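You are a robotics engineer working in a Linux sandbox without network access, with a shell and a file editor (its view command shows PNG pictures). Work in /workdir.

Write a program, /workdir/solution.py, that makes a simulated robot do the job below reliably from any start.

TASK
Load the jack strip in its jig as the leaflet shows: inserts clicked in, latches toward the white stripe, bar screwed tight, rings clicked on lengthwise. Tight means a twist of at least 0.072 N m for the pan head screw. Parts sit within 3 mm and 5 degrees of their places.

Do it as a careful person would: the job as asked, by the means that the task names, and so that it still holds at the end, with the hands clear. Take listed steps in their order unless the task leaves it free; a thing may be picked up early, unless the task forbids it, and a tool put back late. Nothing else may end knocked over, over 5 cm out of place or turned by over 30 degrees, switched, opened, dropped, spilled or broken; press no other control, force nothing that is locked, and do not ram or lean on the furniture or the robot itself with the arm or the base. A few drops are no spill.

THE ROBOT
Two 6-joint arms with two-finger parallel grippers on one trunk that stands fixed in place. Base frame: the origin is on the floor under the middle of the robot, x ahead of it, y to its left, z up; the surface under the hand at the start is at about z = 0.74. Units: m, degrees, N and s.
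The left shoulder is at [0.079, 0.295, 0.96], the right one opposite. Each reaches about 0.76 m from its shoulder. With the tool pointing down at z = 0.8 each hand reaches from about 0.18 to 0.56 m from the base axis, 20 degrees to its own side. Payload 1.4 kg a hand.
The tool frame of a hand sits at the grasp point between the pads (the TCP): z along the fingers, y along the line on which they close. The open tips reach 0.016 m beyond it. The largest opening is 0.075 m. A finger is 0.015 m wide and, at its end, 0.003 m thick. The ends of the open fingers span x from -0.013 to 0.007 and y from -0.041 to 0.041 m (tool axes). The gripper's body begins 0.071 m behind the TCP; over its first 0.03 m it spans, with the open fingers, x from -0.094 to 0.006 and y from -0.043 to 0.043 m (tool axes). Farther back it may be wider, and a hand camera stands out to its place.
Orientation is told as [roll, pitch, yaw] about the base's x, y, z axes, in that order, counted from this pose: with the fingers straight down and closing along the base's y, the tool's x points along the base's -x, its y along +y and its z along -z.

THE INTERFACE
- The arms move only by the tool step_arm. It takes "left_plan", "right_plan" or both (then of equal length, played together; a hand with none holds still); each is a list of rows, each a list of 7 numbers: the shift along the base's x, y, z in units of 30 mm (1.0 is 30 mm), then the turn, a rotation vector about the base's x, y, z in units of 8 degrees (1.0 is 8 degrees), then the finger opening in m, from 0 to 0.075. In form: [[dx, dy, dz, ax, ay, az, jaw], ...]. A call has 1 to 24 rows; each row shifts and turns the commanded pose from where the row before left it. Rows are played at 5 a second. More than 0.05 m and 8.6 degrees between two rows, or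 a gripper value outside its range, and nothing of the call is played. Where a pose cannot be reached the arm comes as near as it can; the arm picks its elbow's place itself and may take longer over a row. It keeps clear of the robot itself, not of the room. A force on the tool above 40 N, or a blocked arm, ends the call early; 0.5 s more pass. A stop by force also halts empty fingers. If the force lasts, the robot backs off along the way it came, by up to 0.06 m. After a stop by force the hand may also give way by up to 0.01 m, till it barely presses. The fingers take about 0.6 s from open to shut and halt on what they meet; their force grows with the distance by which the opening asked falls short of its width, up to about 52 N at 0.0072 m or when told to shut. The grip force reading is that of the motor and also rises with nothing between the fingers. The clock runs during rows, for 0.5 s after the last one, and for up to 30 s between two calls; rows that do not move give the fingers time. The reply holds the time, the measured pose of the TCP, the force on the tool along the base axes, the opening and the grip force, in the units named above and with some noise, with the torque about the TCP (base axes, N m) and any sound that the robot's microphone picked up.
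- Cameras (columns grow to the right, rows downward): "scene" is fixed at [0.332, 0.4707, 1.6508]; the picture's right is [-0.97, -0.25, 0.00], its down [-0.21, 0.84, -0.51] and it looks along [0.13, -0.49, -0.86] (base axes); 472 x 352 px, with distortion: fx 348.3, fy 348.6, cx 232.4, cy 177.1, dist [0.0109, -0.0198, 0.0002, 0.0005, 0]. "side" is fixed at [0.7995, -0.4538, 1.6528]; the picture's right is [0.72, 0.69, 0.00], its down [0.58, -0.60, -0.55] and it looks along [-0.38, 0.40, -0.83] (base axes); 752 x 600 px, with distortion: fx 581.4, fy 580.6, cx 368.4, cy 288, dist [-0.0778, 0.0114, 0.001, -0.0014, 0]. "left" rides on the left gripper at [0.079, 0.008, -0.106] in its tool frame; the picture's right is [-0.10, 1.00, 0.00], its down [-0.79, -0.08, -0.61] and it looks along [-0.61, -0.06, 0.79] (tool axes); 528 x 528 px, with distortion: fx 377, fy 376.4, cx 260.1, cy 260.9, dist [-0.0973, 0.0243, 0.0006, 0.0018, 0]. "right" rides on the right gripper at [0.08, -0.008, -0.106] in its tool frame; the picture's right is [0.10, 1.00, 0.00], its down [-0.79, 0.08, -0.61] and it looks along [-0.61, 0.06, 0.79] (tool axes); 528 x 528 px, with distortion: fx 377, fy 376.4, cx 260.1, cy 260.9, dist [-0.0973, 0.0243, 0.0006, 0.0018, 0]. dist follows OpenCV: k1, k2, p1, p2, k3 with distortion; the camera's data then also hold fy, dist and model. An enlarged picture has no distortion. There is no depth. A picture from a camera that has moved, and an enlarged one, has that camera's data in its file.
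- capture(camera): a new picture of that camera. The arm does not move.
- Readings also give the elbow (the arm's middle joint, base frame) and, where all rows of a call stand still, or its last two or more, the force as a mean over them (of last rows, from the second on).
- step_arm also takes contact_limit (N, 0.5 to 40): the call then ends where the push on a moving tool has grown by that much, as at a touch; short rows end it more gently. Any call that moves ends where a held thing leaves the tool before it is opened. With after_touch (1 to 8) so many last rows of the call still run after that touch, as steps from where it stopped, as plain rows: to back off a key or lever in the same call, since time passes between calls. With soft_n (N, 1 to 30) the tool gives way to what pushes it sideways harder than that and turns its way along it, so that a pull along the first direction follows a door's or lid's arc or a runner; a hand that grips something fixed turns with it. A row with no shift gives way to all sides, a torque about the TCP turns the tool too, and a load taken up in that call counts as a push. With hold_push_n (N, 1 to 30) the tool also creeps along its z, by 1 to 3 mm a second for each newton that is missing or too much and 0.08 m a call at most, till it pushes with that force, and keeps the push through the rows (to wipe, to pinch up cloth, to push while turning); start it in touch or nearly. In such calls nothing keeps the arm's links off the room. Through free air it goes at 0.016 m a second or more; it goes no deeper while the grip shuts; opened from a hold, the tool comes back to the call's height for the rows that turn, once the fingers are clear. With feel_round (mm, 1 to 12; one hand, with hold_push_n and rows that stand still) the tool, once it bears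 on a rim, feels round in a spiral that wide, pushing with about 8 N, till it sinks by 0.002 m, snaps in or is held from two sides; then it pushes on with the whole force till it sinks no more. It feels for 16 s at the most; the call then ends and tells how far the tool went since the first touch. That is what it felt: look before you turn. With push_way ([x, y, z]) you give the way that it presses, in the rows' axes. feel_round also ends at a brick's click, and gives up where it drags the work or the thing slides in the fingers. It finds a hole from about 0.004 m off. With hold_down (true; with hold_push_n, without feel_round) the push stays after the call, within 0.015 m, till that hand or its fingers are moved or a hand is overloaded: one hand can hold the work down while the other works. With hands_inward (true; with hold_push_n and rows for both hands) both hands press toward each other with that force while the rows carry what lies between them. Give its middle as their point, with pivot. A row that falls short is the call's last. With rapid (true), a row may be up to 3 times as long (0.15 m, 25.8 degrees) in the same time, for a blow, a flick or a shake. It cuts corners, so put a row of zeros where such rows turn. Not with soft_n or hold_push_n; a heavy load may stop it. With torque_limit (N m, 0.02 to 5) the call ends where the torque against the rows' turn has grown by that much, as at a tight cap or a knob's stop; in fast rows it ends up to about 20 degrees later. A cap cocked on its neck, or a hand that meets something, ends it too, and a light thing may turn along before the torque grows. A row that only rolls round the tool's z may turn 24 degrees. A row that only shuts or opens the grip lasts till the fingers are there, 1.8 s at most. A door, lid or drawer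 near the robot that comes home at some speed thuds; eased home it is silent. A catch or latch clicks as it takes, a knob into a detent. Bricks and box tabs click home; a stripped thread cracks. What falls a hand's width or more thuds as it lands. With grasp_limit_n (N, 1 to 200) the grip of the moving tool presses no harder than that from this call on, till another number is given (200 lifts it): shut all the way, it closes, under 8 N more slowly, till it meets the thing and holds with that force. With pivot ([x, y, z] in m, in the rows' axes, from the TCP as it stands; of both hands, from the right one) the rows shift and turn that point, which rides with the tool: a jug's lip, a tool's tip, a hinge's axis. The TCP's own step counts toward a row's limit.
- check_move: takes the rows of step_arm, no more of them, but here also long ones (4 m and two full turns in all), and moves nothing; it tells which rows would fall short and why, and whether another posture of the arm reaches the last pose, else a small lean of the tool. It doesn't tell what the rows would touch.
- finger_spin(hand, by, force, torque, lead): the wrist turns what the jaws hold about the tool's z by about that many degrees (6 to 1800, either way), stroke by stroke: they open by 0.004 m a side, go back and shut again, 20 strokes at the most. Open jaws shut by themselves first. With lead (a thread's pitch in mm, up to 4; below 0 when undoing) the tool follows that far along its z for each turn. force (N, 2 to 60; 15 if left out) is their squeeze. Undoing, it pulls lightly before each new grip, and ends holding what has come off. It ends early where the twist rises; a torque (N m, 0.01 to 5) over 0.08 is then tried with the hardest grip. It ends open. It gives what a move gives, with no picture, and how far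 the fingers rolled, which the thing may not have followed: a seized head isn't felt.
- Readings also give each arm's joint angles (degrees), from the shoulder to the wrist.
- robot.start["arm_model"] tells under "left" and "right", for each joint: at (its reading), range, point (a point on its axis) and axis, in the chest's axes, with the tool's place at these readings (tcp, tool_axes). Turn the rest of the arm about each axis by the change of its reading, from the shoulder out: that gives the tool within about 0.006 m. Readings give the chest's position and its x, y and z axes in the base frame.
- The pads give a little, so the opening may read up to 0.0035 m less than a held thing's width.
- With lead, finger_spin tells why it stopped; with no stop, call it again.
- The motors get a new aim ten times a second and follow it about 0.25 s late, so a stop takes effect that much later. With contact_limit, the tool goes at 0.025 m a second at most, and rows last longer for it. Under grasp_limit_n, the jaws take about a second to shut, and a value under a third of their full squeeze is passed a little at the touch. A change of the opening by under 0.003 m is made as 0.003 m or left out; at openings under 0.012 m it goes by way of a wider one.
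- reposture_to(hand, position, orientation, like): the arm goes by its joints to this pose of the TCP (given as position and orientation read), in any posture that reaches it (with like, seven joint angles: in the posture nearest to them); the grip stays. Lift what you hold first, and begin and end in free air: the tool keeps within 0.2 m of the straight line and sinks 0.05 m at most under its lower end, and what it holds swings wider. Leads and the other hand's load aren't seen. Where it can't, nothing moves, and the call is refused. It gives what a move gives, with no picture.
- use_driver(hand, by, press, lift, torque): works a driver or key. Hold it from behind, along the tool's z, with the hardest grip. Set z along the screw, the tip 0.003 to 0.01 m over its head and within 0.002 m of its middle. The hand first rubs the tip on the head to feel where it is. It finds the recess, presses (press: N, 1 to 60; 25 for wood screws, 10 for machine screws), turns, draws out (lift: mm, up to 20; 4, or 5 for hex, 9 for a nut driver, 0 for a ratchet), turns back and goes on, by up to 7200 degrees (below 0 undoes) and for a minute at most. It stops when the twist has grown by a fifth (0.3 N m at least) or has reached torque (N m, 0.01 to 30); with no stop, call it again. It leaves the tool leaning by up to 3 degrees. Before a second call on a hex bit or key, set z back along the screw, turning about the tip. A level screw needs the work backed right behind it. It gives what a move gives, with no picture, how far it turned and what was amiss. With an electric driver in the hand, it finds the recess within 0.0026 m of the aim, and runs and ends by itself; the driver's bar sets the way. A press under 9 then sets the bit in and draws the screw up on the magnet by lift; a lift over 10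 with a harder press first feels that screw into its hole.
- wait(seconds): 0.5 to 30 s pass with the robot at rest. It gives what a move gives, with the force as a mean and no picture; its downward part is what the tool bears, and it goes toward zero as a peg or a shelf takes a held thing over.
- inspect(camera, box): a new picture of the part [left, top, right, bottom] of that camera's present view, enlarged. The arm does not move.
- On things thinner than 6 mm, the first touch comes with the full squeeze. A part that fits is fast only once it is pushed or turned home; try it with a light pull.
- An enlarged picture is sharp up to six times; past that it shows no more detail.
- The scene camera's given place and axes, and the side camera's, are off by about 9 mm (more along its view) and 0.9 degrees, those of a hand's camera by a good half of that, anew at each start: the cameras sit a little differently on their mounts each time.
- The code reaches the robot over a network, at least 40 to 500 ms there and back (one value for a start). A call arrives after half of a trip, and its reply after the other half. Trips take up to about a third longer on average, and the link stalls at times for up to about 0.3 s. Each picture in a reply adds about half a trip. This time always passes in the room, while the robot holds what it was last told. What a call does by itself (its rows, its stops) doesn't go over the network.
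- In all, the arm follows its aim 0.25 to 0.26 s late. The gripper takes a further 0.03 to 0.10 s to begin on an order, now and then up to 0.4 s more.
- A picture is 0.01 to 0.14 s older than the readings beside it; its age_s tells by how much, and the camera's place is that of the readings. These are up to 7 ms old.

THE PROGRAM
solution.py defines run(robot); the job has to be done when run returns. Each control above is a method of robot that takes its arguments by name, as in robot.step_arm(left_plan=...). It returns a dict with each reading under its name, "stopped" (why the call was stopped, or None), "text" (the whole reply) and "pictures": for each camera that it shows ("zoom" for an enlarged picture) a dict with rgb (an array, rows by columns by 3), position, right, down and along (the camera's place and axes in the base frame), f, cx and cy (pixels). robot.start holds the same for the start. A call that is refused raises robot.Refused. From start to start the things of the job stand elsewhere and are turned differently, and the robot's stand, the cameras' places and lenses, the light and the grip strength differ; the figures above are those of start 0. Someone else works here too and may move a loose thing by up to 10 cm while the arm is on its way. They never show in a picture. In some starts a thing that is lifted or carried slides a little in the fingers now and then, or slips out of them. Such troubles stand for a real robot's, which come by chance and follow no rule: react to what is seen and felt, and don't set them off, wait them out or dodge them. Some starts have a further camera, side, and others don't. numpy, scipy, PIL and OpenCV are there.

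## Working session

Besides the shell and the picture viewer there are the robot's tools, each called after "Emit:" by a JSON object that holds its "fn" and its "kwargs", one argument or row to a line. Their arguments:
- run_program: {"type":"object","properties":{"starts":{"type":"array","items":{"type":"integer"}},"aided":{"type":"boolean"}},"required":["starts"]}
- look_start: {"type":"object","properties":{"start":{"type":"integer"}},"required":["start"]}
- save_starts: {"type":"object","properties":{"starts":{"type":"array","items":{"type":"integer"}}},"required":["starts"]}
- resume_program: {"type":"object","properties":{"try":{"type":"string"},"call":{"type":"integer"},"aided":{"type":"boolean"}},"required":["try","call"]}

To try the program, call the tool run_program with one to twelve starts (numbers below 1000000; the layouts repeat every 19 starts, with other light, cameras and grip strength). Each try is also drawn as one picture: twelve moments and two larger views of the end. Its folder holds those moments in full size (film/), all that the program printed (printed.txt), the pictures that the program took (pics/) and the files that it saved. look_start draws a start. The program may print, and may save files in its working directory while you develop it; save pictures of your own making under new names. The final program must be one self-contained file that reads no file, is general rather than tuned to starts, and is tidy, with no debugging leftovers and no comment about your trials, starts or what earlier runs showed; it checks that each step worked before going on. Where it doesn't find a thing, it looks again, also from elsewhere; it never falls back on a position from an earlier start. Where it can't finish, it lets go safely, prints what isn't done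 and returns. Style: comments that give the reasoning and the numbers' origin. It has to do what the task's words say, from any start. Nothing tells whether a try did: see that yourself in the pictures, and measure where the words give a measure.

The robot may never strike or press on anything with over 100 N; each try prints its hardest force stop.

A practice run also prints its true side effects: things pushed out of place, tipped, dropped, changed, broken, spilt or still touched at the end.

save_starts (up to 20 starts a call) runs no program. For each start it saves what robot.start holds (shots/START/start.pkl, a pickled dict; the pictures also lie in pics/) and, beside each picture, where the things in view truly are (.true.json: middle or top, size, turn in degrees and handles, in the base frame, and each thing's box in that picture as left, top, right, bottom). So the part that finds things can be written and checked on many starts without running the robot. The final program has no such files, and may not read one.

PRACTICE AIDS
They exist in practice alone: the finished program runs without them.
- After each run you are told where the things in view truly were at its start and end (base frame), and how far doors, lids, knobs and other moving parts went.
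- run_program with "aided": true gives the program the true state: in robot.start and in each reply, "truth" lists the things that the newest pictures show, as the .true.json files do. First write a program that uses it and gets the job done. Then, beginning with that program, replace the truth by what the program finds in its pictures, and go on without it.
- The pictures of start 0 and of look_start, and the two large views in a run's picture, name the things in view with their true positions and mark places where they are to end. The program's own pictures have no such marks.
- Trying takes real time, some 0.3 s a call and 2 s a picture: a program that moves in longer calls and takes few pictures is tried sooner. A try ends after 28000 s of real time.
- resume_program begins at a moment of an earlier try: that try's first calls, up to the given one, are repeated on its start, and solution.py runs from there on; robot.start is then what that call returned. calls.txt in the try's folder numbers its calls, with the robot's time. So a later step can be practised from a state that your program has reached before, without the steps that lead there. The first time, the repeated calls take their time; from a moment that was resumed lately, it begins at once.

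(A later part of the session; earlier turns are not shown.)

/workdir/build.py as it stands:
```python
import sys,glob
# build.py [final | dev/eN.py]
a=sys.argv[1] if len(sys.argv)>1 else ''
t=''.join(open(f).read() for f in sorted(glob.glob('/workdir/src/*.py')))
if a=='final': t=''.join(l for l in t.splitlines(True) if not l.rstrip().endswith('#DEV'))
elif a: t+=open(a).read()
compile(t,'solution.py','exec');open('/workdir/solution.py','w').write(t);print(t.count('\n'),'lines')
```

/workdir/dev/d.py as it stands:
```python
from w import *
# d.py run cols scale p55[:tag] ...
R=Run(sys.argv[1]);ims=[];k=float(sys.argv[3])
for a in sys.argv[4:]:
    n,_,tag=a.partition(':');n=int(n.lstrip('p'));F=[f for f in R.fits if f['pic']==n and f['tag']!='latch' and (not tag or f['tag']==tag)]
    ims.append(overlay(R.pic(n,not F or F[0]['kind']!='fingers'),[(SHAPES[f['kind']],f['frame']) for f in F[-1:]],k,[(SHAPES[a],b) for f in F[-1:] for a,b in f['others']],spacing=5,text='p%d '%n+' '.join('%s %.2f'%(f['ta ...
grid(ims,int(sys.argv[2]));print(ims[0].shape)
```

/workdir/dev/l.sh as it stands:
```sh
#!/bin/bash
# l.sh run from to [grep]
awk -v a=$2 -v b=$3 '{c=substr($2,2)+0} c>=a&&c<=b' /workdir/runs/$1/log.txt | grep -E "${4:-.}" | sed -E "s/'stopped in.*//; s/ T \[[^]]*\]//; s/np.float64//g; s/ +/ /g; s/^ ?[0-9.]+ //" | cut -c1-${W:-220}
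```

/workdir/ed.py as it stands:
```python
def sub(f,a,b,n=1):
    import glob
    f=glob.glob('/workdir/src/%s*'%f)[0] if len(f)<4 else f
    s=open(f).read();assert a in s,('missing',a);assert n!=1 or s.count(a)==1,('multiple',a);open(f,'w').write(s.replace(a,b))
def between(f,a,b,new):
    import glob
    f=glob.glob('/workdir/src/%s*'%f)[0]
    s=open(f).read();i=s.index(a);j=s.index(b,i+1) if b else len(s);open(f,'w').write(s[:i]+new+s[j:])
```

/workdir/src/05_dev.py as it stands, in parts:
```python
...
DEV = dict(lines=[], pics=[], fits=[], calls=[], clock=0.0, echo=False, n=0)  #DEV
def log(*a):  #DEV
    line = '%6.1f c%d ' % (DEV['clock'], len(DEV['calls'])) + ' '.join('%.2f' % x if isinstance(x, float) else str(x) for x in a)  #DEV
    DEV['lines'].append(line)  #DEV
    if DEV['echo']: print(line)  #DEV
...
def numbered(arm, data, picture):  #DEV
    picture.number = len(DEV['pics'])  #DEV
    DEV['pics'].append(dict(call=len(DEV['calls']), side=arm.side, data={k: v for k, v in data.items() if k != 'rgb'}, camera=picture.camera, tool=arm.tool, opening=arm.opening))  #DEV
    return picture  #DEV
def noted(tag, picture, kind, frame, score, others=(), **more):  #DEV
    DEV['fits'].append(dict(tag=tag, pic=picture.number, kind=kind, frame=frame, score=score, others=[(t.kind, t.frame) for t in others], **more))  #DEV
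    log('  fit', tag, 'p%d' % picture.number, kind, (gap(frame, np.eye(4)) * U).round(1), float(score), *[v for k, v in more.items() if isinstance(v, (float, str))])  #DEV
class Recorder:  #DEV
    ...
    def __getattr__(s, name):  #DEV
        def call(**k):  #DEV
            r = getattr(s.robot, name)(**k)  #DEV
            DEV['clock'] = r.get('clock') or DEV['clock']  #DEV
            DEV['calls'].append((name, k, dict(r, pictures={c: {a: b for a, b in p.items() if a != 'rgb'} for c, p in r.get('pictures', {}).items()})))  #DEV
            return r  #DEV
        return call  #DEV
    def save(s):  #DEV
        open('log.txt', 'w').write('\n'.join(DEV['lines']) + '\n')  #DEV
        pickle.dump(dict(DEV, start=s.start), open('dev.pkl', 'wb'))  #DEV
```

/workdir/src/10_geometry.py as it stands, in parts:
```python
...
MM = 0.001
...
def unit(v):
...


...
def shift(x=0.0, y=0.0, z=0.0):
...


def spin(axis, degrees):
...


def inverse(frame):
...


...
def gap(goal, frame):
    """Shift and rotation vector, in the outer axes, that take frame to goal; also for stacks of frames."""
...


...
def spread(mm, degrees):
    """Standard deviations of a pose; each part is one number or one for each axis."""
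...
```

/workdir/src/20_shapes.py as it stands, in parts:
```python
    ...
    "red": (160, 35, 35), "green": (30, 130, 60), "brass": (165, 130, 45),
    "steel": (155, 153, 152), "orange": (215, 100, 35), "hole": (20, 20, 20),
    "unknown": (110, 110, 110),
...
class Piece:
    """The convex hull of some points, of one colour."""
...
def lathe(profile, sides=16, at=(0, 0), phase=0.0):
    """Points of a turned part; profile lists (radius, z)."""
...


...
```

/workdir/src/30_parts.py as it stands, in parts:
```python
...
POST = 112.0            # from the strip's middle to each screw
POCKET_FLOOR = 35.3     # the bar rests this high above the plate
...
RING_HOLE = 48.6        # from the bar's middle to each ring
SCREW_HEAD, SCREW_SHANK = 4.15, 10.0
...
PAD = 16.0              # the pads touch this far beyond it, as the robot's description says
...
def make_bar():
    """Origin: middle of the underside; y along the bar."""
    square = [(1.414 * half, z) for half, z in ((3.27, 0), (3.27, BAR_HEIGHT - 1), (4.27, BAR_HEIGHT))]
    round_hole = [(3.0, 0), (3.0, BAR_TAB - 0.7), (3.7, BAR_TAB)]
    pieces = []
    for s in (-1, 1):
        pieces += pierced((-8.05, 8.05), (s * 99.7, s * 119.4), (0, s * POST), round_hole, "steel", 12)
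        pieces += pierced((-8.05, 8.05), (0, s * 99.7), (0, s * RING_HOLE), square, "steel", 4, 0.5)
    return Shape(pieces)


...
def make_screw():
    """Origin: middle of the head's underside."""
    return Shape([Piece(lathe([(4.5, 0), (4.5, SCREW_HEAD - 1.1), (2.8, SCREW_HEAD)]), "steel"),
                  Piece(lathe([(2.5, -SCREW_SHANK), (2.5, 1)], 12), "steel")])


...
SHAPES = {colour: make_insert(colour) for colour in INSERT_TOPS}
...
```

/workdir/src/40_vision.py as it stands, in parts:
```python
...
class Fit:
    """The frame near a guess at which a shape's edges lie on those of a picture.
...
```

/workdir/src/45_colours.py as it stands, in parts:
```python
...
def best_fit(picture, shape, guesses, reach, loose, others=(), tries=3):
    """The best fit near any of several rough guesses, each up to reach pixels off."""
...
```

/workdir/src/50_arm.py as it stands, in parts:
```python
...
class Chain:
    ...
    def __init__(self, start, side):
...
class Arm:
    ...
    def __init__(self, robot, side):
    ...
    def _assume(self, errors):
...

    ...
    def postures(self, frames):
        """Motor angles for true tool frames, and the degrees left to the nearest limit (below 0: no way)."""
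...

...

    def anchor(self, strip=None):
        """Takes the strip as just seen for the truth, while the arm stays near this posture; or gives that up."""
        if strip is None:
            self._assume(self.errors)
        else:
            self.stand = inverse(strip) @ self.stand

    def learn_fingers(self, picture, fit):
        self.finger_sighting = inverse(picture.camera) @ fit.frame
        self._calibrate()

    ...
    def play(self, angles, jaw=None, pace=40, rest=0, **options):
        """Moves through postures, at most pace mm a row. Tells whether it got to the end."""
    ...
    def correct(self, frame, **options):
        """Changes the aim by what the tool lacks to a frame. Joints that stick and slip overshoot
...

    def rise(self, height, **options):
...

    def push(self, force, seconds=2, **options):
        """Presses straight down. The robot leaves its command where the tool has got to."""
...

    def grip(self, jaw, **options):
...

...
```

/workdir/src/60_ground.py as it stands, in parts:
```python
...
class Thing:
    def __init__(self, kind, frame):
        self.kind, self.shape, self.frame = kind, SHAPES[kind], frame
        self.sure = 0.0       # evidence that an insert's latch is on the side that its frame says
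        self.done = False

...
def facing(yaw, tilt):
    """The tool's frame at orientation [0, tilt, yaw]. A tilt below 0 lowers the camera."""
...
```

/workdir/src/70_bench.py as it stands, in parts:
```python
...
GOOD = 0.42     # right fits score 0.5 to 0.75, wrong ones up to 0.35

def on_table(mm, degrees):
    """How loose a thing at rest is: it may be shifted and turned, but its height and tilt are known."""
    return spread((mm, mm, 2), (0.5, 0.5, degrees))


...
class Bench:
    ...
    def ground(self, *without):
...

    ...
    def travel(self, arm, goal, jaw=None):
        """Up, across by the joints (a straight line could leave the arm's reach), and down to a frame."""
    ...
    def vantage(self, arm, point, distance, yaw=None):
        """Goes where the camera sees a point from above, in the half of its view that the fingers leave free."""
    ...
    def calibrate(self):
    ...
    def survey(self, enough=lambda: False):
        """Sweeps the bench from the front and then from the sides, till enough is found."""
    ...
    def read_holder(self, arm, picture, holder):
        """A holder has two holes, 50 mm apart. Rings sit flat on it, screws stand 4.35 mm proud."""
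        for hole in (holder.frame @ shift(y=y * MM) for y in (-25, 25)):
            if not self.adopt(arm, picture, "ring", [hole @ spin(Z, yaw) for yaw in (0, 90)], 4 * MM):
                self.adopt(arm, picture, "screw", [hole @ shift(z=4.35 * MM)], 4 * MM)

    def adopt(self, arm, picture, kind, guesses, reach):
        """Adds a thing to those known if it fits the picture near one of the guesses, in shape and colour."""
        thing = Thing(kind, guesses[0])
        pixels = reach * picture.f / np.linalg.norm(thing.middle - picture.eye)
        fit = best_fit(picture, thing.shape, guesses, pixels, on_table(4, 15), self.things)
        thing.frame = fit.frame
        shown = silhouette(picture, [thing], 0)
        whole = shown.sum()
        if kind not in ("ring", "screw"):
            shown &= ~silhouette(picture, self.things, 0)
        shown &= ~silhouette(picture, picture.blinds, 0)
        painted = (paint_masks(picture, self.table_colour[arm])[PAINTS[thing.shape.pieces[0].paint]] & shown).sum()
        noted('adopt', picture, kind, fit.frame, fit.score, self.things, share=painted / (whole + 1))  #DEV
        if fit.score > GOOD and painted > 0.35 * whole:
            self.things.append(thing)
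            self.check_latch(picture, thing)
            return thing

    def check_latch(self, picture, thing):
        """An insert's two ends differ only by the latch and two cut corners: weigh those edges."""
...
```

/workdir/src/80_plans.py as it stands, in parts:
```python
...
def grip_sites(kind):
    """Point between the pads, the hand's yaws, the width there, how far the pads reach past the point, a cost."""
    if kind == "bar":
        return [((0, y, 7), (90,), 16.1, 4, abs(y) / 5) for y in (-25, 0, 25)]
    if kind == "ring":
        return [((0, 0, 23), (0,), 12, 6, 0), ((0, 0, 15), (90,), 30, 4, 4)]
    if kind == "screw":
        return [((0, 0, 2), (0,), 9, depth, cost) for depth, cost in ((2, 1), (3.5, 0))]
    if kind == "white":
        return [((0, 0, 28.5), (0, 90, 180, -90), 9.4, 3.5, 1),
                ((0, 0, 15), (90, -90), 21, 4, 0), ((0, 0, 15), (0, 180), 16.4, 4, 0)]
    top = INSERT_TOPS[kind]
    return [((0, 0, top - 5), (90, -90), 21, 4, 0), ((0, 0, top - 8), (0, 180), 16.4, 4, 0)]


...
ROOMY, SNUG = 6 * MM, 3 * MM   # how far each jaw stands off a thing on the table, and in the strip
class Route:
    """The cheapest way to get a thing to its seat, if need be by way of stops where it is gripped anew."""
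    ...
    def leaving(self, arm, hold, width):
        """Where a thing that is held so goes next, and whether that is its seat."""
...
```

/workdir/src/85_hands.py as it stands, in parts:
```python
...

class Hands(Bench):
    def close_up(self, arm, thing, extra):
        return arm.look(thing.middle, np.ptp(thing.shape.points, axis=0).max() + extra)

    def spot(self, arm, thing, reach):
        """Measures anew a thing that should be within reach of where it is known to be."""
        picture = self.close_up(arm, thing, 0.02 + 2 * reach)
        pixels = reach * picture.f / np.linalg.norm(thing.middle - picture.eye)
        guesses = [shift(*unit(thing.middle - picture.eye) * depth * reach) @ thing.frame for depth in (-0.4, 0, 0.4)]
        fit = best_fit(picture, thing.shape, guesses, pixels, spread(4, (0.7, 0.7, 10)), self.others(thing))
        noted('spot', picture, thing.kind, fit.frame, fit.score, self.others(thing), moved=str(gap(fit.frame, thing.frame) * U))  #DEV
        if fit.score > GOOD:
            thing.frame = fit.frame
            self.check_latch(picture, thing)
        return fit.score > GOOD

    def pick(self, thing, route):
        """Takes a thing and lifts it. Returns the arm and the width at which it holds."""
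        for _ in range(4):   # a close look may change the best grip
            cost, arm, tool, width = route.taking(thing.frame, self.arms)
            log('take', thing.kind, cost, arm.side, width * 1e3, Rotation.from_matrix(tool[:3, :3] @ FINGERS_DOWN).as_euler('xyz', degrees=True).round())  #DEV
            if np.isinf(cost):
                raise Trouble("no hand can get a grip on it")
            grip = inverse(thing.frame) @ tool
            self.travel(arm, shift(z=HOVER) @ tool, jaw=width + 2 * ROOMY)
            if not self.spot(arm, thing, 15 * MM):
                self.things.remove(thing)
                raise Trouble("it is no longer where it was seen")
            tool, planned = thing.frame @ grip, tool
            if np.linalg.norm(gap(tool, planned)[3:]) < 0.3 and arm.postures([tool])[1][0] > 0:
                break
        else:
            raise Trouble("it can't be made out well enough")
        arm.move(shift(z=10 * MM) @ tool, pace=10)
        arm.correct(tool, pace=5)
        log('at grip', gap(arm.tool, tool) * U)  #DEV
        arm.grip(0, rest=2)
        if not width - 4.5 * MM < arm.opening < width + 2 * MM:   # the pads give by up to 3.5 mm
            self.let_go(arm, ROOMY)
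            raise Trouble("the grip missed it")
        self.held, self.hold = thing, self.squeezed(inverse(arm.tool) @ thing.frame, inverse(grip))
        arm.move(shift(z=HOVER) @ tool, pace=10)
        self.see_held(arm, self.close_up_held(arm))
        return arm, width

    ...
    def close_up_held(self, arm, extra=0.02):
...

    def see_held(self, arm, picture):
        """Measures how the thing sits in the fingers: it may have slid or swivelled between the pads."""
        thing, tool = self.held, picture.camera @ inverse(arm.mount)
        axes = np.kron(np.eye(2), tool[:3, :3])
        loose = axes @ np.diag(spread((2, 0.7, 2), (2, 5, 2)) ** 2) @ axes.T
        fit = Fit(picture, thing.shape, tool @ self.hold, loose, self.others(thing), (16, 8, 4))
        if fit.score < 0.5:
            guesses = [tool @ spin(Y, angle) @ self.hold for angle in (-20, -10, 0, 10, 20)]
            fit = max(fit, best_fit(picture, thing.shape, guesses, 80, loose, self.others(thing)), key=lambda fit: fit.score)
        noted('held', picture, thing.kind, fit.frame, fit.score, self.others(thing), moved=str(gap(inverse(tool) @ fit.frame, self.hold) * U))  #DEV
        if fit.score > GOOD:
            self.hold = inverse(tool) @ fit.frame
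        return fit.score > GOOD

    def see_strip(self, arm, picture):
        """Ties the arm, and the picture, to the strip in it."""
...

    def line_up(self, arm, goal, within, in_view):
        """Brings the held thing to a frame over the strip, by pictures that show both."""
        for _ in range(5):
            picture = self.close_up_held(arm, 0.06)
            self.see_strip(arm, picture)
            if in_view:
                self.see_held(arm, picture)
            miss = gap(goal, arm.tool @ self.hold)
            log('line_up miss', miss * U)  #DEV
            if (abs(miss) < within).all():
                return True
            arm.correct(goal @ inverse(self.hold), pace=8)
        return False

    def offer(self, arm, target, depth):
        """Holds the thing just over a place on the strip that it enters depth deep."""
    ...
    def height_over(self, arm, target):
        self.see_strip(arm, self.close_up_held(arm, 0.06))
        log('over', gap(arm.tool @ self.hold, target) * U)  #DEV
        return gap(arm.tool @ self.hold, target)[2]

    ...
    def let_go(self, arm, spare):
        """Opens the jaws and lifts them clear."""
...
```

View /workdir/pics/m.png

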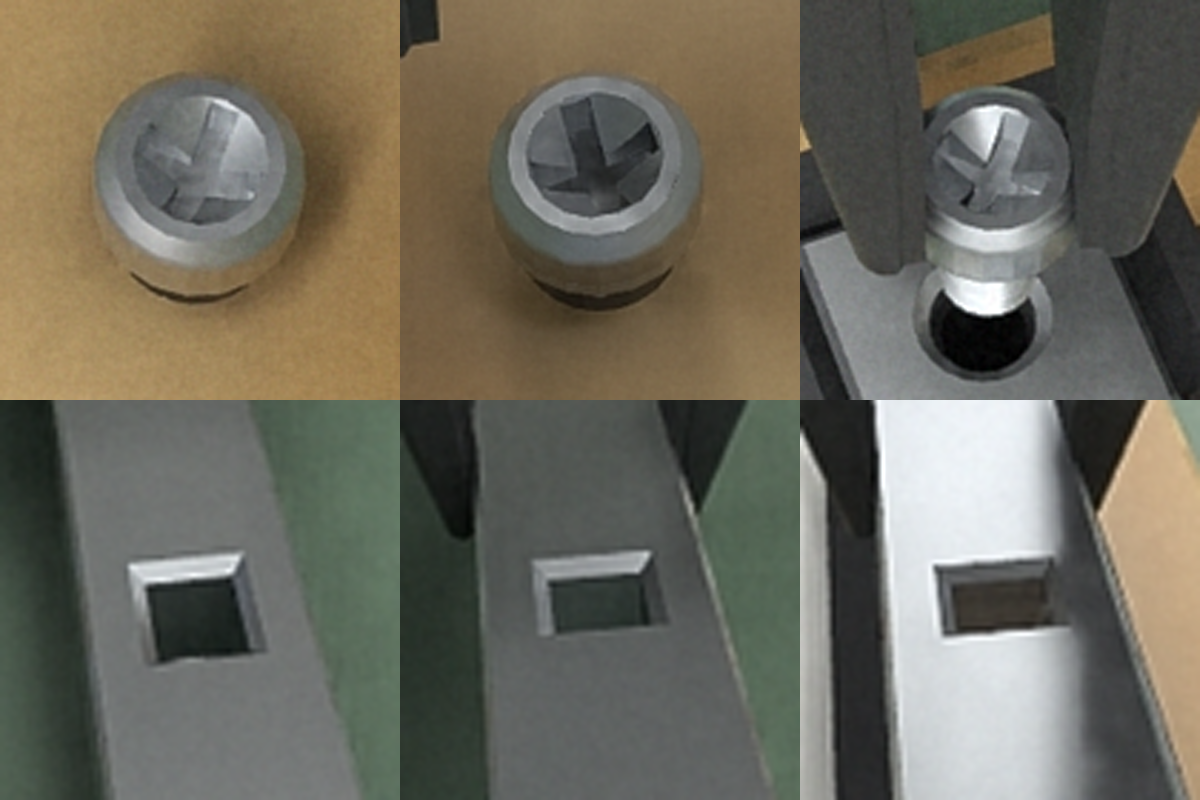

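```bash
cd /workdir && python3 - <<'EOF'
from ed import *
sub('20','''"steel": (155, 153, 152), "orange": (215, 100, 35), "hole": (20, 20, 20),''','''"steel": (155, 153, 152), "orange": (215, 100, 35), "hole": (60, 60, 60),''')
sub('30','''square, "steel", 4, 0.5)
''','''square, "steel", 4, 0.5)
        pieces.append(Piece(lathe(square[:2], 4, (0, s * RING_HOLE), 0.5), "hole"))   # its walls look dark
''')
sub('30','''(2.8, SCREW_HEAD)]), "steel"),
''','''(3.5, SCREW_HEAD)]), "steel"),
                  Piece(lathe([(2.87, 1), (2.87, SCREW_HEAD + 0.02)]), "hole"),
''')
sub('60','''    def __init__(self, kind, frame):
        self.kind, self.shape, self.frame = kind, SHAPES[kind], frame
''','''    def __init__(self, kind, frame):
        self.kind, self.shape, self.frame = kind, SHAPES[kind], frame
        self.base = None      # the strip or holder that it sits in
''')
between('70','            if not self.adopt(arm, picture, "ring"','    def adopt','''            thing = (self.adopt(arm, picture, "ring", [hole @ spin(Z, yaw) for yaw in (0, 90)], 4 * MM)
                     or self.adopt(arm, picture, "screw", [hole @ shift(z=4.35 * MM)], 4 * MM))
            if thing:
                thing.base = holder

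''')
between('85','    def spot(self','    def pick(self','''    def spot(self, arm, thing, reach):
        """Measures anew a thing that should be within reach of where it is known to be."""
        picture, others = self.close_up(arm, thing, 0.06), self.others(thing)
        if thing.base:     # something larger tells the distance better
            self.tie(arm, picture, thing.base)
            fit = Fit(picture, thing.shape, thing.frame, spread(1, 2), others)
        elif thing.kind == "bar":
            fit = settled(picture, thing, thing.frame, spread((3, 3, 1), (0.3, 0.3, 1)), others)
        else:
            pixels = reach * picture.f / np.linalg.norm(thing.middle - picture.eye)
            loose = spread(4, (0.7, 0.7, 10))
            fit = best_fit(picture, thing.shape, [thing.frame], pixels, loose, others)
            fit = settled(picture, thing, fit.frame, loose, others)
        noted('spot', picture, thing.kind, fit.frame, fit.score, self.others(thing), moved=str(gap(fit.frame, thing.frame) * U))  #DEV
        if convincing(fit, thing):
            thing.frame = fit.frame
            self.check_latch(picture, thing)
        return convincing(fit, thing)

    def spot_bar(self, arm, bar):
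        """Only a view of both ends tells where the bar's middle is."""
        heading = np.degrees(np.arctan2(bar.frame[1, 0], bar.frame[0, 0]))
        self.vantage(arm, bar.middle, 0.26, (heading + 90) % 180 - 90)
        picture = self.close_up(arm, bar, 0.06)
        guesses = [bar.frame @ shift(y=along * MM) for along in (-20, -10, 0, 10, 20)]
        fit = best_fit(picture, bar.shape, guesses, 20, on_table(4, 3), self.others(bar), tries=5)
        noted('bar', picture, 'bar', fit.frame, fit.score, self.others(bar), moved=str(gap(fit.frame, bar.frame) * U))  #DEV
        if convincing(fit, bar):
            bar.frame = fit.frame

''')
sub('85','''class Hands(Bench):''','''def settled(picture, thing, guess, loose, others):
    """The best of several fits that start along the line on which a picture tells the least."""
    way = guess[:3, 1] if thing.kind == "bar" else unit(guess[:3, 3] - picture.eye)
    return max((Fit(picture, thing.shape, shift(*step * MM * way) @ guess, loose, others, (12, 6, 3))
                for step in (-4, -2, 0, 2, 4)), key=lambda fit: fit.score)


class Hands(Bench):''')
sub('70','''def on_table(mm''','''def convincing(fit, thing):
    """A shiny screw mirrors what is round it, which wipes out part of its outline."""
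    return fit.score > (0.33 if thing.kind == "screw" else GOOD)


def on_table(mm''')
sub('70','if fit.score > GOOD and painted','if convincing(fit, thing) and painted')
sub('85','''            grip = inverse(thing.frame) @ tool
''','''            grip = inverse(thing.frame) @ tool
            if thing.kind == "bar":
                self.spot_bar(arm, thing)
                tool = thing.frame @ grip
''')
sub('85','arm.grip(0, rest=2)','arm.grip(0, rest=2, grasp_limit_n=20 if thing.kind == "screw" else 200)')
between('85','        fit = Fit(picture, thing.shape, tool @ self.hold','    def line_up','''        fit = settled(picture, thing, tool @ self.hold, loose, self.others(thing))
        if fit.score < 0.5 and thing.kind != "bar":
            guesses = [tool @ spin(Y, angle) @ self.hold for angle in (-20, -10, 0, 10, 20)]
            fit = max(fit, best_fit(picture, thing.shape, guesses, 80, loose, self.others(thing)), key=lambda fit: fit.score)
        noted('held', picture, thing.kind, fit.frame, fit.score, self.others(thing), moved=str(gap(inverse(tool) @ fit.frame, self.hold) * U), at=str((inverse(tool) @ fit.frame)[:3, 3] * 1e3))  #DEV
        if convincing(fit, thing):
            self.hold = inverse(tool) @ fit.frame
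        return convincing(fit, thing)

    def tie(self, arm, picture, base):
        """Ties the arm, and its picture, to a fixed thing in that picture."""
        others, loose = self.others(base), spread(3, 0.4)
        fit = Fit(picture, base.shape, base.frame, loose, others, (24, 10, 4))
        if fit.score < 0.55:
            pixels = 8 * MM * picture.f / np.linalg.norm(arm.tool[:3, 3] - picture.eye)
            fit = max(fit, best_fit(picture, base.shape, [base.frame], pixels, loose, others), key=lambda fit: fit.score)
        noted('tie', picture, base.kind, fit.frame, fit.score, others, moved=str(gap(fit.frame, base.frame) * U) if base.kind != 'strip' else '')  #DEV
        if fit.score > 0.35:
            error = fit.frame @ inverse(base.frame)
            arm.anchor(error)
            picture.camera = inverse(error) @ picture.camera
            picture.blinds = [(shape, inverse(error) @ frame) for shape, frame in picture.blinds]
            numbered(arm, DEV['pics'][picture.number]['data'], picture)  #DEV
        return fit.score > 0.35

''')
sub('85','self.see_strip(arm, picture)','self.tie(arm, picture, self.strip)')
sub('85','self.see_strip(arm, self.close_up_held(arm, 0.06))','self.tie(arm, self.close_up_held(arm, 0.06), self.strip)')
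sub('85','        self.held, self.hold = thing,','        thing.base = None\n        self.held, self.hold = thing,')
between('50','    def anchor','    def learn_fingers','''    def anchor(self, error=None):
        """Takes out an error that a picture has shown at this posture; with none, goes back to the calibration."""
        if error is None:
            self._assume(self.errors)
        else:
            self.stand = inverse(error) @ self.stand

''')
sub('05','''            return r  #DEV''','''            for t in r.get('truth') or []:  #DEV
                now = (t.get('centre'), t.get('yaw'), t.get('tilt'))  #DEV
                if (t['name'], str(now)) not in DEV.setdefault('told', set()): DEV['told'].add((t['name'], str(now))); log('  TRUE', t['name'], *now)  #DEV
            return r  #DEV''')
sub('80','((2, 1), (3.5, 0))','((2, 6), (3.5, 3), (5.5, 0))')
EOF
cat > dev/e9.py <<'EOF'
def run(robot):
    robot=Recorder(robot)
    try:
        b=Hands(robot);b.calibrate();b.survey();print(len(b.things),len(DEV['calls']))
        def get(kind,seat,depth):
            t=max((t for t in b.things if t.kind==kind and not t.done),key=lambda t:t.frame[1,3]);t.done=True
            R=Route(b.arms,b.ground(t),kind,seat,[]);a,w=b.pick(t,R);T,fin=R.leaving(a,b.hold,w);b.offer(a,T,depth*MM);return t,a,T
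        def end(t,a,T):
            t.base=b.strip;t.frame=T;b.spot(a,t,4*MM);print(t.kind,'end',(gap(t.frame,T)*U).round(1))
        t,a,T=get('bar',shift(z=POCKET_FLOOR*MM),4);a.rise(-12*MM,pace=2);print('bar',b.height_over(a,T));b.let_go(a,ROOMY);end(t,a,T)
        for k in(1,-1):
            t,a,T=get('screw',shift(0,k*POST*MM,.0435),5);a.rise(-11*MM,pace=2);h=b.height_over(a,T);print('screw',h)
            if h>2.5*MM: a.push(6,feel_round=3);print(b.height_over(a,T))
            b.let_go(a,ROOMY);end(t,a,T)
            a=b.arms[k<0];z=t.frame[2,3]
            def at(yaw,z): return shift(0,k*POST*MM,z)@facing(yaw,0)@shift(z=-PAD*MM)
            ok=[y for y in range(30,130,5) if a.postures([at(y*k,z)])[1][0]>3];hi,lo=sorted([ok[0]*k,ok[-1]*k])[::-1];print(hi,lo)
            b.travel(a,at(hi,z+.015),jaw=.017);b.tie(a,b.close_up(a,t,.07),b.strip);a.correct(at(hi,z+.008))
            for n in range(40):
                zz=max(z-.003,.0375);a.correct(at(hi,zz),pace=3);log('stroke',n,gap(a.tool,at(hi,zz))*U)
                a.grip(0,rest=2,grasp_limit_n=20)
                done=not a.play(a.postures([at(y,zz) for y in np.linspace(hi,lo,14)[1:]])[0],torque_limit=.25);a.grip(.017,rest=2)
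                a.play(a.postures([at(y,zz+.001) for y in np.linspace(lo,hi,14)[1:]][-1 if done else 0:])[0])
                b.spot(a,t,2*MM);z=t.frame[2,3];t.frame=shift(0,k*POST*MM,z);print(round(z*1e3,1),end='!'*done+' ')
            a.rise(.03)
        for k in(1,-1):
            t,a,T=get('ring',shift(0,k*RING_HOLE*MM,.0463)@spin(Z,90),7);a.rise(-3*MM,pace=2);a.push(30,feel_round=3);print('ring','snap' in a.heard,b.height_over(a,T))
            if 'snap' not in a.heard: a.push(30,4);print('snap' in a.heard,b.height_over(a,T))
            b.let_go(a,ROOMY);end(t,a,T)
    except Trouble as e: print(e)
    finally: robot.save()
EOF
python3 build.py dev/e9.py
```

```text
1472 lines
```

Emit:
{"fn": "run_program", "kwargs": {
  "starts": [25,27],
  "aided": true
}}

```text
start 25: the program ran to its end; ended at 721 s after 397 calls; force stops 1, the hardest at 40 N; side effects: none; picture: runs/012_start25/film.png
truly, at the start (base frame, m): cable support bar middle [0.559, 0.192, 0.746], turned -20.0 degrees; blue data jack middle [0.55, 0.316, 0.755], turned -82.0 degrees; yellow phone jack middle [0.584, -0.161, 0.755], turned -83.0 degrees; white coax coupler middle [0.399, 0.301, 0.757], turned -111.0 degrees; blue data jack middle [0.395, -0.273, 0.755], turned 11.0 degrees; green fiber coupler middle [0.425, -0.336, 0.756], turned -117.0 degrees; red alarm jack middle [0.45, 0.278, 0.755], turned 63.0 degrees; blue data jack middle [0.501, 0.316, 0.755], turned -121.0 degrees; white coax coupler middle [0.663, -0.201, 0.757], turned -53.0 degrees; yellow phone jack middle [0.482, -0.323, 0.755], turned -1.0 degrees; green fiber coupler middle [0.519, -0.217, 0.756], turned -127.0 degrees; pan head screw middle [0.6, 0.36, 0.757], turned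 -90.0 degrees; orange cable ring middle [0.6, -0.245, 0.762], turned 0.0 degrees; pan head screw middle [0.6, 0.31, 0.757], turned -90.0 degrees; orange cable ring middle [0.6, -0.295, 0.762], turned 0.0 degrees; cross screwdriver middle [0.489, -0.413, 0.755], turned -15.0 degrees
truly, at the end (base frame, m): cable support bar middle [0.505, -0.001, 0.81], turned -90.0 degrees; blue data jack middle [0.55, 0.316, 0.755], turned -82.0 degrees; yellow phone jack middle [0.584, -0.161, 0.755], turned -83.0 degrees; white coax coupler middle [0.399, 0.301, 0.757], turned -111.0 degrees; blue data jack middle [0.395, -0.273, 0.755], turned 11.0 degrees; green fiber coupler middle [0.425, -0.336, 0.756], turned -117.0 degrees; red alarm jack middle [0.45, 0.278, 0.755], turned 63.0 degrees; blue data jack middle [0.501, 0.316, 0.755], turned -121.0 degrees; white coax coupler middle [0.663, -0.201, 0.757], turned -53.0 degrees; yellow phone jack middle [0.482, -0.323, 0.755], turned -1.0 degrees; green fiber coupler middle [0.519, -0.217, 0.756], turned -127.0 degrees; pan head screw middle [0.505, 0.112, 0.807], turned -72.0 degrees; orange cable ring middle [0.6, -0.245, 0.762], turned 0.0 degrees; pan head screw middle [0.6, 0.31, 0.757], turned -90.0 degrees; orange cable ring middle [0.6, -0.295, 0.762], turned 0.0 degrees; jack strip middle [0.505, 0.0, 0.784], turned -90.0 degrees
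18 78
bar -0.0004667572425447672
bar end [ 0.1 -0.2 -0.3 -1.6 -0.2  0.1]
screw 0.013134459814963806
0.011999417078429608
screw end [0. 0. 0. 0. 0. 0.]
95 30
43.5 43.5 43.5 43.5 43.5 43.5 43.5 43.5 43.5 43.5 43.5 43.5 43.5 43.5 43.5 43.5 43.5 43.5 43.5 43.5 43.5 43.5 43.5 43.5 43.5 43.5 43.5 43.7 43.8 43.8 43.7 43.7 43.7 43.5 43.5 43.2 43.0 42.8 42.8 42.7 it is no longer where it was seen

start 27: the program ran to its end; ended at 219 s after 115 calls; force stops 0; side effects: none; picture: runs/012_start27/film.png
truly, at the start (base frame, m): cable support bar middle [0.528, 0.209, 0.746], turned -7.0 degrees; blue data jack middle [0.366, 0.177, 0.755], turned -77.0 degrees; yellow phone jack middle [0.597, -0.125, 0.755], turned -57.0 degrees; white coax coupler middle [0.533, 0.35, 0.757], turned -103.0 degrees; blue data jack middle [0.355, -0.296, 0.755], turned 16.0 degrees; green fiber coupler middle [0.441, -0.35, 0.756], turned -95.0 degrees; red alarm jack middle [0.548, 0.313, 0.755], turned 88.0 degrees; blue data jack middle [0.358, 0.279, 0.755], turned -91.0 degrees; white coax coupler middle [0.41, -0.109, 0.757], turned -56.0 degrees; yellow phone jack middle [0.509, -0.242, 0.755], turned 4.0 degrees; green fiber coupler middle [0.548, -0.247, 0.756], turned -76.0 degrees; pan head screw middle [0.6, 0.36, 0.757], turned -90.0 degrees; orange cable ring middle [0.6, -0.245, 0.762], turned 0.0 degrees; pan head screw middle [0.6, 0.31, 0.757], turned -90.0 degrees; orange cable ring middle [0.6, -0.295, 0.762], turned 0.0 degrees; cross screwdriver middle [0.675, -0.417, 0.755], turned 8.0 degrees
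truly, at the end (base frame, m): cable support bar middle [0.505, 0.0, 0.81], turned -90.0 degrees; blue data jack middle [0.366, 0.177, 0.755], turned -77.0 degrees; yellow phone jack middle [0.597, -0.125, 0.755], turned -57.0 degrees; white coax coupler middle [0.533, 0.35, 0.757], turned -103.0 degrees; blue data jack middle [0.355, -0.296, 0.755], turned 16.0 degrees; green fiber coupler middle [0.441, -0.35, 0.756], turned -95.0 degrees; red alarm jack middle [0.548, 0.313, 0.755], turned 88.0 degrees; blue data jack middle [0.358, 0.279, 0.755], turned -91.0 degrees; white coax coupler middle [0.41, -0.109, 0.757], turned -56.0 degrees; yellow phone jack middle [0.509, -0.242, 0.755], turned 4.0 degrees; green fiber coupler middle [0.548, -0.247, 0.756], turned -76.0 degrees; pan head screw middle [0.6, 0.36, 0.757], turned -90.0 degrees; orange cable ring middle [0.6, -0.245, 0.762], turned 0.0 degrees; pan head screw middle [0.6, 0.31, 0.757], turned -90.0 degrees; orange cable ring middle [0.6, -0.295, 0.762], turned 0.0 degrees; jack strip middle [0.505, 0.0, 0.784], turned -90.0 degrees
18 83
bar 0.0008068224012403313
bar end [-0.2  0.  -0.4 -1.3  0.9 -0. ]
it is no longer where it was seen
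```

```bash
cd /workdir/dev && W=170 ./l.sh 012_start25 100 160 'take|fit (spot|held|tie)|miss|over|at grip|heard|stop|TRUE (pan|cable)|stroke' | tail -52 ; echo; W=170 ./l.sh 012_start25 390 400 'take|fit|TRUE'; W=170 ./l.sh 012_start27 108 150 'take|fit'
```

```text
c126 fit held p72 screw [ -0.9 114. 52.9 -0.7 0.8 150. ] 0.37 [-1.08 0.02 1.4 0.58 1.85 0.11] [-1.16 -0.98 16.85]
c126 line_up miss [ 0.9 -2.05 5.62 0.69 0.33 0.03]
c127 TRUE pan head screw [0.507, 0.11, 0.829] -120.00 5
c128 fit tie p73 strip [-1.2 -0.8 -0.5 -0. 0.1 -0.1] 0.59 
c128 fit held p74 screw [ 1.8 112.1 61.8 -4.6 2.2 150. ] 0.42 [ 0.85 0.56 -2.11 2.12 1.7 0.17] [-0.31 -0.42 14.74]
c128 line_up miss [-1.81 -0.15 -3.26 2.43 2.86 -0.08]
c129 TRUE pan head screw [0.506, 0.11, 0.83] -120.00 3
c130 fit tie p75 strip [-0.9 0.5 -0.5 0.1 0.1 -0. ] 0.61 
c130 fit held p76 screw [ 0.6 110. 65.9 -1.4 -0.4 149.7] 0.40 [ 2.06 0.32 -3.53 0.52 -0.76 0.06] [ 1.75 -0.1 11.2 ]
c130 line_up miss [-0.61 1.97 -7.36 -0.04 1.07 0.26]
c131 TRUE pan head screw [0.505, 0.11, 0.823] -120.00 2
c132 TRUE pan head screw [0.504, 0.11, 0.817] -120.00 2
c133 fit tie p77 strip [ 0.3 -0.5 -0.5 0.3 -0. 0. ] 0.63 
c133 fit held p78 screw [ -0.7 112.9 53.1 7.4 -27.6 145.9] 0.48 [ -2.2 -0.07 0.26 0.07 -21.42 0.04] [-0.45 -0.17 11.47]
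c133 line_up miss [ 0.69 -0.9 -0.59 -21.34 0.02 1.9 ]
c134 TRUE pan head screw [0.504, 0.108, 0.815] -120.00 22
c135 fit tie p79 strip [ 1.2 -0.1 0.9 -0.4 -0.2 0.1] 0.53 
c135 fit held p80 screw [ -1. 111.2 50.1 1.5 -1.6 149.7] 0.36 [ 0.2 0.01 -0.22 -0.12 -0.14 -0.03] [-0.25 -0.16 11.24]
c135 line_up miss [ 1. 0.84 2.41 -1.44 -0.74 0.27]
c136 TRUE pan head screw [0.503, 0.106, 0.816] -120.00 23
c137 fit tie p81 strip [ 1.1 1.4 0.4 -0.2 -0.1 0.2] 0.57 
c137 fit held p82 screw [ -1.5 109.5 54.6 1.3 -1.7 149.7] 0.36 [ 1.96 0.31 -3.43 -0.06 -0.95 -0.02] [1.71 0.14 7.81]
c137 line_up miss [ 1.52 2.54 -2.07 -1.43 -0.61 0.29]
c138 TRUE pan head screw [0.504, 0.107, 0.817] -120.00 24
c139 fit tie p83 strip [ 0. 0.1 -0.3 -0. -0.1 0. ] 0.60 
c139 fit held p84 screw [ -0.4 110.1 59.4 0.8 -0.9 149.7] 0.33 [ 1.96 0.27 -3.41 -0.11 -0.54 -0.07] [3.68 0.42 4.4 ]
c139 line_up miss [ 0.46 1.73 -2.99 -0.25 -0.28 0.23]
c140 TRUE pan head screw [0.506, 0.109, 0.815] -120.00 24
c141 TRUE pan head screw [0.505, 0.109, 0.814] -120.00 24
c141 fit tie p85 strip [-0.4 -0.6 0.1 0.1 0.1 -0.1] 0.57 
c141 fit held p86 screw [ 0.7 112.2 57. -0.1 -0.4 149.9] 0.38 [ 2.02 0.28 -3.42 -0.04 -0.11 -0.08] [3.73 0.42 4.4 ]
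c141 line_up miss [-0.66 -0.15 -4.54 -0.26 0.12 0.1 ]
c142 TRUE pan head screw [0.506, 0.109, 0.814] -120.00 24
c143 TRUE pan head screw [0.506, 0.109, 0.814] -120.00 27
c144 fit tie p87 strip [-1.8 -2.2 -3. 0. 0.4 -0.3] 0.59 
c144 over [ 1.2 0.58 13.13 -2.36 -0.38 0.41]
c145 TRUE pan head screw [0.506, 0.109, 0.814] -121.00 36
c146 fit tie p89 strip [-0.1 1. -1.7 0.3 0.1 0. ] 0.60 
c146 over [ 1.42 1.1 12. -5.69 -1.32 -0.68]
c147 TRUE pan head screw [0.507, 0.111, 0.81] -136.00 75
c149 TRUE pan head screw [0.507, 0.111, 0.81] -135.00 75
c150 fit tie p91 strip [ 2.8 2.2 4.3 -0. 0.4 0.5] 0.52 
c150 fit spot p92 screw [ -0.2 111.9 43.5 -0. -0.1 150.1] 0.18 [-0.18 -0.14 0.04 0.05 -0.03 0.05]
c152 fit tie p93 strip [-1.2 0.1 -2.6 0.1 0.6 0.1] 0.58 
c154 stroke 0 [ 1.82 -1.24 1.3 0.18 -0.54 -0.04]
c156 TRUE pan head screw [0.509, 0.117, 0.812] 161.00 75
c157 TRUE pan head screw [0.508, 0.114, 0.81] -107.00 68
c158 TRUE pan head screw [0.507, 0.114, 0.809] -100.00 59
c159 fit tie p95 strip [-0.5 -0.9 0.7 0.1 -0.7 -0.4] 0.61 
c159 fit spot p96 screw [ -0.1 112. 43.5 0.4 0. 150. ] 0.15 [-0.1 0.02 -0.01 0.05 0.32 -0.04]
c160 TRUE pan head screw [0.506, 0.115, 0.809] -101.00 59
c160 stroke 1 [ 0.99 1.38 -0.55 0.25 0.12 0.12]

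c390 TRUE pan head screw [0.505, 0.112, 0.807] -72.00 0
c393 fit tie p173 strip [-1. -2.3 0.9 -0.4 0.1 -0.1] 0.62 
c393 fit spot p174 screw [ -0.1 111.5 42.7 0.4 -0.3 -0. ] 0.39 [-0.08 -0.53 -0.07 0.42 -0.3 -0.05]
c394 take screw 24.51 left 9.00 [ 0. -45. -15.]
c397 fit tie p175 holder [ 92.2 338.4 -13.8 -0.2 -0.1 180. ] 0.69 [-0.45 0.9 -1.62 0.1 0.02 -0.01]
c397 fit spot p176 screw [ 92.4 312.1 -7.9 -0.3 0.4 179.6] 0.30 [ 0.01 -0.36 0.02 -0.19 -0.03 -0.03]
c109 fit tie p63 strip [-0.6 0.2 -1.2 0. -0.2 -0.1] 0.65 
c113 fit tie p65 strip [ 0. 0.5 1.3 -0. -0.1 -0. ] 0.67 
c113 fit spot p66 bar [ -0.2 0. 34.9 1.5 2. 180. ] 0.70 [-0.19 0.03 -0.42 -1.26 0.94 -0.01]
c113 take screw 1.64 left 9.00 [ 0. -0. -105.]
c115 fit tie p67 holder [ 97. 337.4 -11.8 0.2 -0.5 180. ] 0.58 [3.86 1.21 0.75 0.36 0.2 0.06]
c115 fit spot p68 screw [ 92.7 360.7 -8.3 -0.1 0.1 179.6] 0.10 [-0.29 -0.04 0.02 -0.01 0.03 -0.14]
```

```bash
cd /workdir/dev && W=170 ./l.sh 012_start25 110 126 'take|fit (spot|held|tie)|at grip|TRUE pan'; ./l.sh 012_start25 160 394 'TRUE pan' | awk '{printf "%s %s %s %s; ", $1,$8,$9,$10}' | tail -c 1500; echo; ./l.sh 012_start25 370 392 'mv|stroke' | cut -c1-110; python3 d.py 012_start27 4 .6 p67 p68 && cp ../pics/m.png ../pics/a.png && python3 d.py 012_start25 4 .6 p66 p68 p70 p72 p74 p76 p174 p176 && python3 -c "
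import cv2,numpy as np;cv2.imwrite('../pics/m.png',np.vstack([cv2.imread('../pics/a.png'),cv2.imread('../pics/m.png')]))"
```

```text
c111 fit tie p62 strip [-0.6 -0.5 1.1 0.1 -0.1 -0.1] 0.64 
c111 fit spot p63 bar [ 0.1 -0.2 35. 0.3 -2.5 -179.9] 0.69 [ 0.12 -0.21 -0.26 -1.57 -0.17 0.1 ]
c111 take screw 1.51 left 9.00 [ -0. 0. 120.]
c115 fit tie p64 holder [ 93.6 337.5 -15.4 0.3 -0.1 -180. ] 0.71 [ 1. -0.05 -3.18 -0.01 -0.05 0.1 ]
c115 fit spot p65 screw [ 92.9 362.2 -8. -0.3 0.7 179.7] 0.41 [ 0.38 0.15 0.05 -0.41 -0.01 0.01]
c117 at grip [ 0.14 -0.15 0.35 -0.19 -0.17 0.28]
c118 TRUE pan head screw [0.6, 0.36, 0.757] -90.00 6
c119 TRUE pan head screw [0.601, 0.36, 0.784] -90.00 6
c120 TRUE pan head screw [0.601, 0.361, 0.784] -90.00 6
c120 fit held p66 screw [ 94. 361.8 19.8 -0.2 2.7 -179.9] 0.32 [ 0.78 -1.03 -0.34 0.71 -2.01 -0.21] [ 0.64 -1.03 12.35]
c121 TRUE pan head screw [0.504, 0.112, 0.829] -119.00 6
c122 fit tie p67 strip [-2.1 -0.4 -2.6 0.1 0.1 -0.3] 0.59 
c122 fit held p68 screw [ -0.2 114.1 62.4 -2.9 2.1 150.7] 0.39 [-0.69 -0.86 1.48 1.59 1.78 -0.04] [-0.84 -0.86 14.16]
c123 TRUE pan head screw [0.506, 0.111, 0.826] -120.00 6
c124 fit tie p69 strip [-0.6 0.1 0.2 -0.2 0. -0.1] 0.61 
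c124 fit held p70 screw [ 1.1 111.9 58.3 2.3 -11.4 149.7] 0.44 [ 0.76 -0.15 1.29 0.06 -9.14 0.02] [-0.08 -1. 15.45]
c125 TRUE pan head screw [0.504, 0.112, 0.823] -120.00 5
c126 fit tie p71 strip [ 1.5 0.2 0.6 0.1 -0.1 0.2] 0.63 
c126 fit held p72 screw [ -0.9 114. 52.9 -0.7 0.8 150. ] 0.37 [-1.08 0.02 1.4 0.58 1.85 0.11] [-1.16 -0.98 16.85]
0 38; c270 0.809] -1.00 38; c271 0.809] -7.00 35; c272 0.809] -1.00 37; c274 0.809] 1.00 38; c275 0.809] 0.00 37; c276 0.809] -64.00 37; c277 0.809] -89.00 32; c278 0.809] -70.00 35; c280 0.809] -69.00 35; c281 0.81] -69.00 37; c282 0.809] -134.00 37; c283 0.809] -128.00 36; c284 0.809] -110.00 32; c287 0.809] -111.00 36; c288 0.809] -177.00 37; c289 0.809] -175.00 36; c290 0.809] -155.00 37; c293 0.809] -151.00 38; c294 0.809] 145.00 38; c295 0.809] 116.00 27; c296 0.809] 144.00 26; c299 0.81] 149.00 21; c300 0.81] 84.00 20; c301 0.809] 101.00 26; c302 0.809] 103.00 26; c304 0.809] 114.00 29; c305 0.809] 121.00 34; c306 0.809] 56.00 34; c307 0.809] 65.00 29; c308 0.809] 66.00 30; c311 0.809] 64.00 31; c312 0.81] -1.00 30; c313 0.809] -5.00 38; c314 0.809] -9.00 39; c316 0.809] -4.00 32; c317 0.809] 0.00 34; c318 0.809] -65.00 34; c319 0.809] -36.00 0; c320 0.809] -36.00 0; c324 0.809] -100.00 0; c325 0.809] -101.00 0; c330 0.808] -165.00 0; c335 0.809] -165.00 0; c336 0.808] 138.00 0; c337 0.808] 137.00 0; c338 0.808] 137.00 0; c342 0.809] 74.00 1; c343 0.808] 74.00 0; c347 0.809] 74.00 0; c348 0.808] 12.00 0; c349 0.808] 13.00 0; c353 0.808] 13.00 0; c354 0.808] -49.00 0; c355 0.808] -49.00 0; c360 0.808] -113.00 0; c361 0.808] -113.00 0; c366 0.808] -176.00 0; c368 0.808] -176.00 0; c372 0.808] 121.00 1; c373 0.807] 121.00 0; c377 0.808] 121.00 0; c378 0.807] 56.00 0; c379 0.807] 57.00 0; c383 0.807] 57.00 0; c384 0.807] -7.00 0;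 c385 0.807] -8.00 0; c390 0.807] -72.00 0; 
c370 mv l 2 [ 1.2 111.5 56.1] lag [-0.7 4.3 -1.3 0.5 -0.1 -0.2] F [-5.4 2.1 0.3] jaw 16.70 0.10 ['stops so far
c370 stroke 36 [ 1.24 -0.54 -0.18 0.35 -0.74 -0.49]
c371 mv l 3 [ 0.9 110.6 55.7] lag [-1. 3.4 -1.7 0.4 0.3 0. ] F [ 2.5 -0.6 0.1] jaw 8.10 15.60 {'grasp_limit_n'
c372 mv l 13 [ -1.2 112.8 56.1] lag [-1.2 0.9 -0.1 -0.4 0.1 1. ] F [-7.4 2.7 1.8] jaw 7.80 44.10 {'torque_limi
c373 mv l 3 [ -0.3 113. 56.3] lag [-0.3 1. 0.1 -0.2 0. 0.4] F [ 7.1 -1.8 4.4] jaw 16.70 0.20 ['stops so far: 1
c374 mv l 13 [ 1.3 110.8 56.3] lag [ 1.3 -1.1 -0.9 -0.8 0.1 -0.3] F [ 8.4 -2.3 1.3] jaw 17.00 0.40 ['stops so 
c376 mv l 1 [ 0.3 109.2 56. ] lag [ 1. -2.2 -1.1 -1. -0.1 0.1] F [-1. 0. 0.] jaw 17.00 0.10 ['stops so far: 1,
c376 stroke 37 [ 0.28 -2.75 0.04 -0.44 -0.36 0.16]
c377 mv l 3 [ 0.3 112.4 56.2] lag [ 1. 1. -0.9 -0.3 -0.1 0.1] F [-5.5 1.6 0.9] jaw 7.80 43.80 {'grasp_limit_n'
c378 mv l 13 [ 0.8 111.5 56.4] lag [ 0.7 -0.4 0.5 -0.7 -0.6 0.7] F [ 8.9 -2.2 5.7] jaw 7.80 44.70 {'torque_lim
c379 mv l 3 [ 0.5 111.2 56.8] lag [ 0.5 -0.7 1. -1. -0.7 0.7] F [ 8. -2.4 2.4] jaw 16.70 0.10 ['stops so far: 
c380 mv l 13 [ 2.1 109.2 56.3] lag [ 2. -2.8 -0.6 -1.4 -0.3 -0.3] F [ 6.2 -2.4 1.1] jaw 16.70 0.00 ['stops so 
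c382 mv l 1 [ 1.1 112.4 56.1] lag [ 1.3 -0.6 -0.7 -0.8 -0.1 -0.2] F [-4.2 1.7 1.1] jaw 16.70 0.10 ['stops so f
c382 stroke 38 [ 1.05 0.37 0.35 0.33 0.14 -0.12]
c383 mv l 3 [ 0.2 113. 56. ] lag [ 0.4 0. -0.8 -0.4 0.1 0.1] F [ 4.2 -1.8 3.5] jaw 7.80 44.60 {'grasp_limit_n'
c384 mv l 13 [ 2.8 112.3 56.4] lag [ 2.8 0.3 0.8 -0.3 -0.8 1.1] F [ 8. -2.8 4.8] jaw 7.80 44.40 {'torque_limit
c385 mv l 3 [ 2.6 111.8 56.2] lag [ 2.7 -0.2 0.5 -0.3 -0.7 0.7] F [-7.7 3.2 3.8] jaw 16.70 0.00 ['stops so far
c386 mv l 13 [ 2.5 111.9 56.1] lag [ 2.5 -0. -0.6 -0.6 -0.5 -0.1] F [-3.9 2.3 -0.7] jaw 16.70 0.10 ['stops so 
c388 mv l 1 [ 2. 113.3 56.9] lag [ 1.5 1.3 -0. -0.3 -0.2 -0. ] F [-3.8 1.5 1.2] jaw 16.70 0.10 ['stops so far:
c388 stroke 39 [1.96 1.31 1.14 0.03 0.02 0.12]
c389 mv l 3 [ 0.8 112.7 56.8] lag [ 0.3 0.7 -0.1 -0.2 0. -0. ] F [ 3. -1. 2.2] jaw 7.80 43.10 {'grasp_limit_n'
c390 mv l 13 [ 2.6 113. 56.8] lag [ 2.6 1.1 1.3 -0.4 -0.9 1.3] F [-5.7 1.9 3.6] jaw 7.80 42.70 {'torque_limit'
c391 mv l 3 [ 2.6 112.2 57. ] lag [ 2.6 0.2 1.4 -0.3 -0.7 0.8] F [ 0.3 -0.1 4.3] jaw 16.70 0.00 ['stops so far
c392 mv l 13 [ 3.6 117.9 56.7] lag [ 3.7 5.9 0. 1. -0.8 0.1] F [6.8 1.1 4.1] jaw 16.70 0.10 ['stops so far: 1,
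(317, 317, 3)
(317, 317, 3)
```

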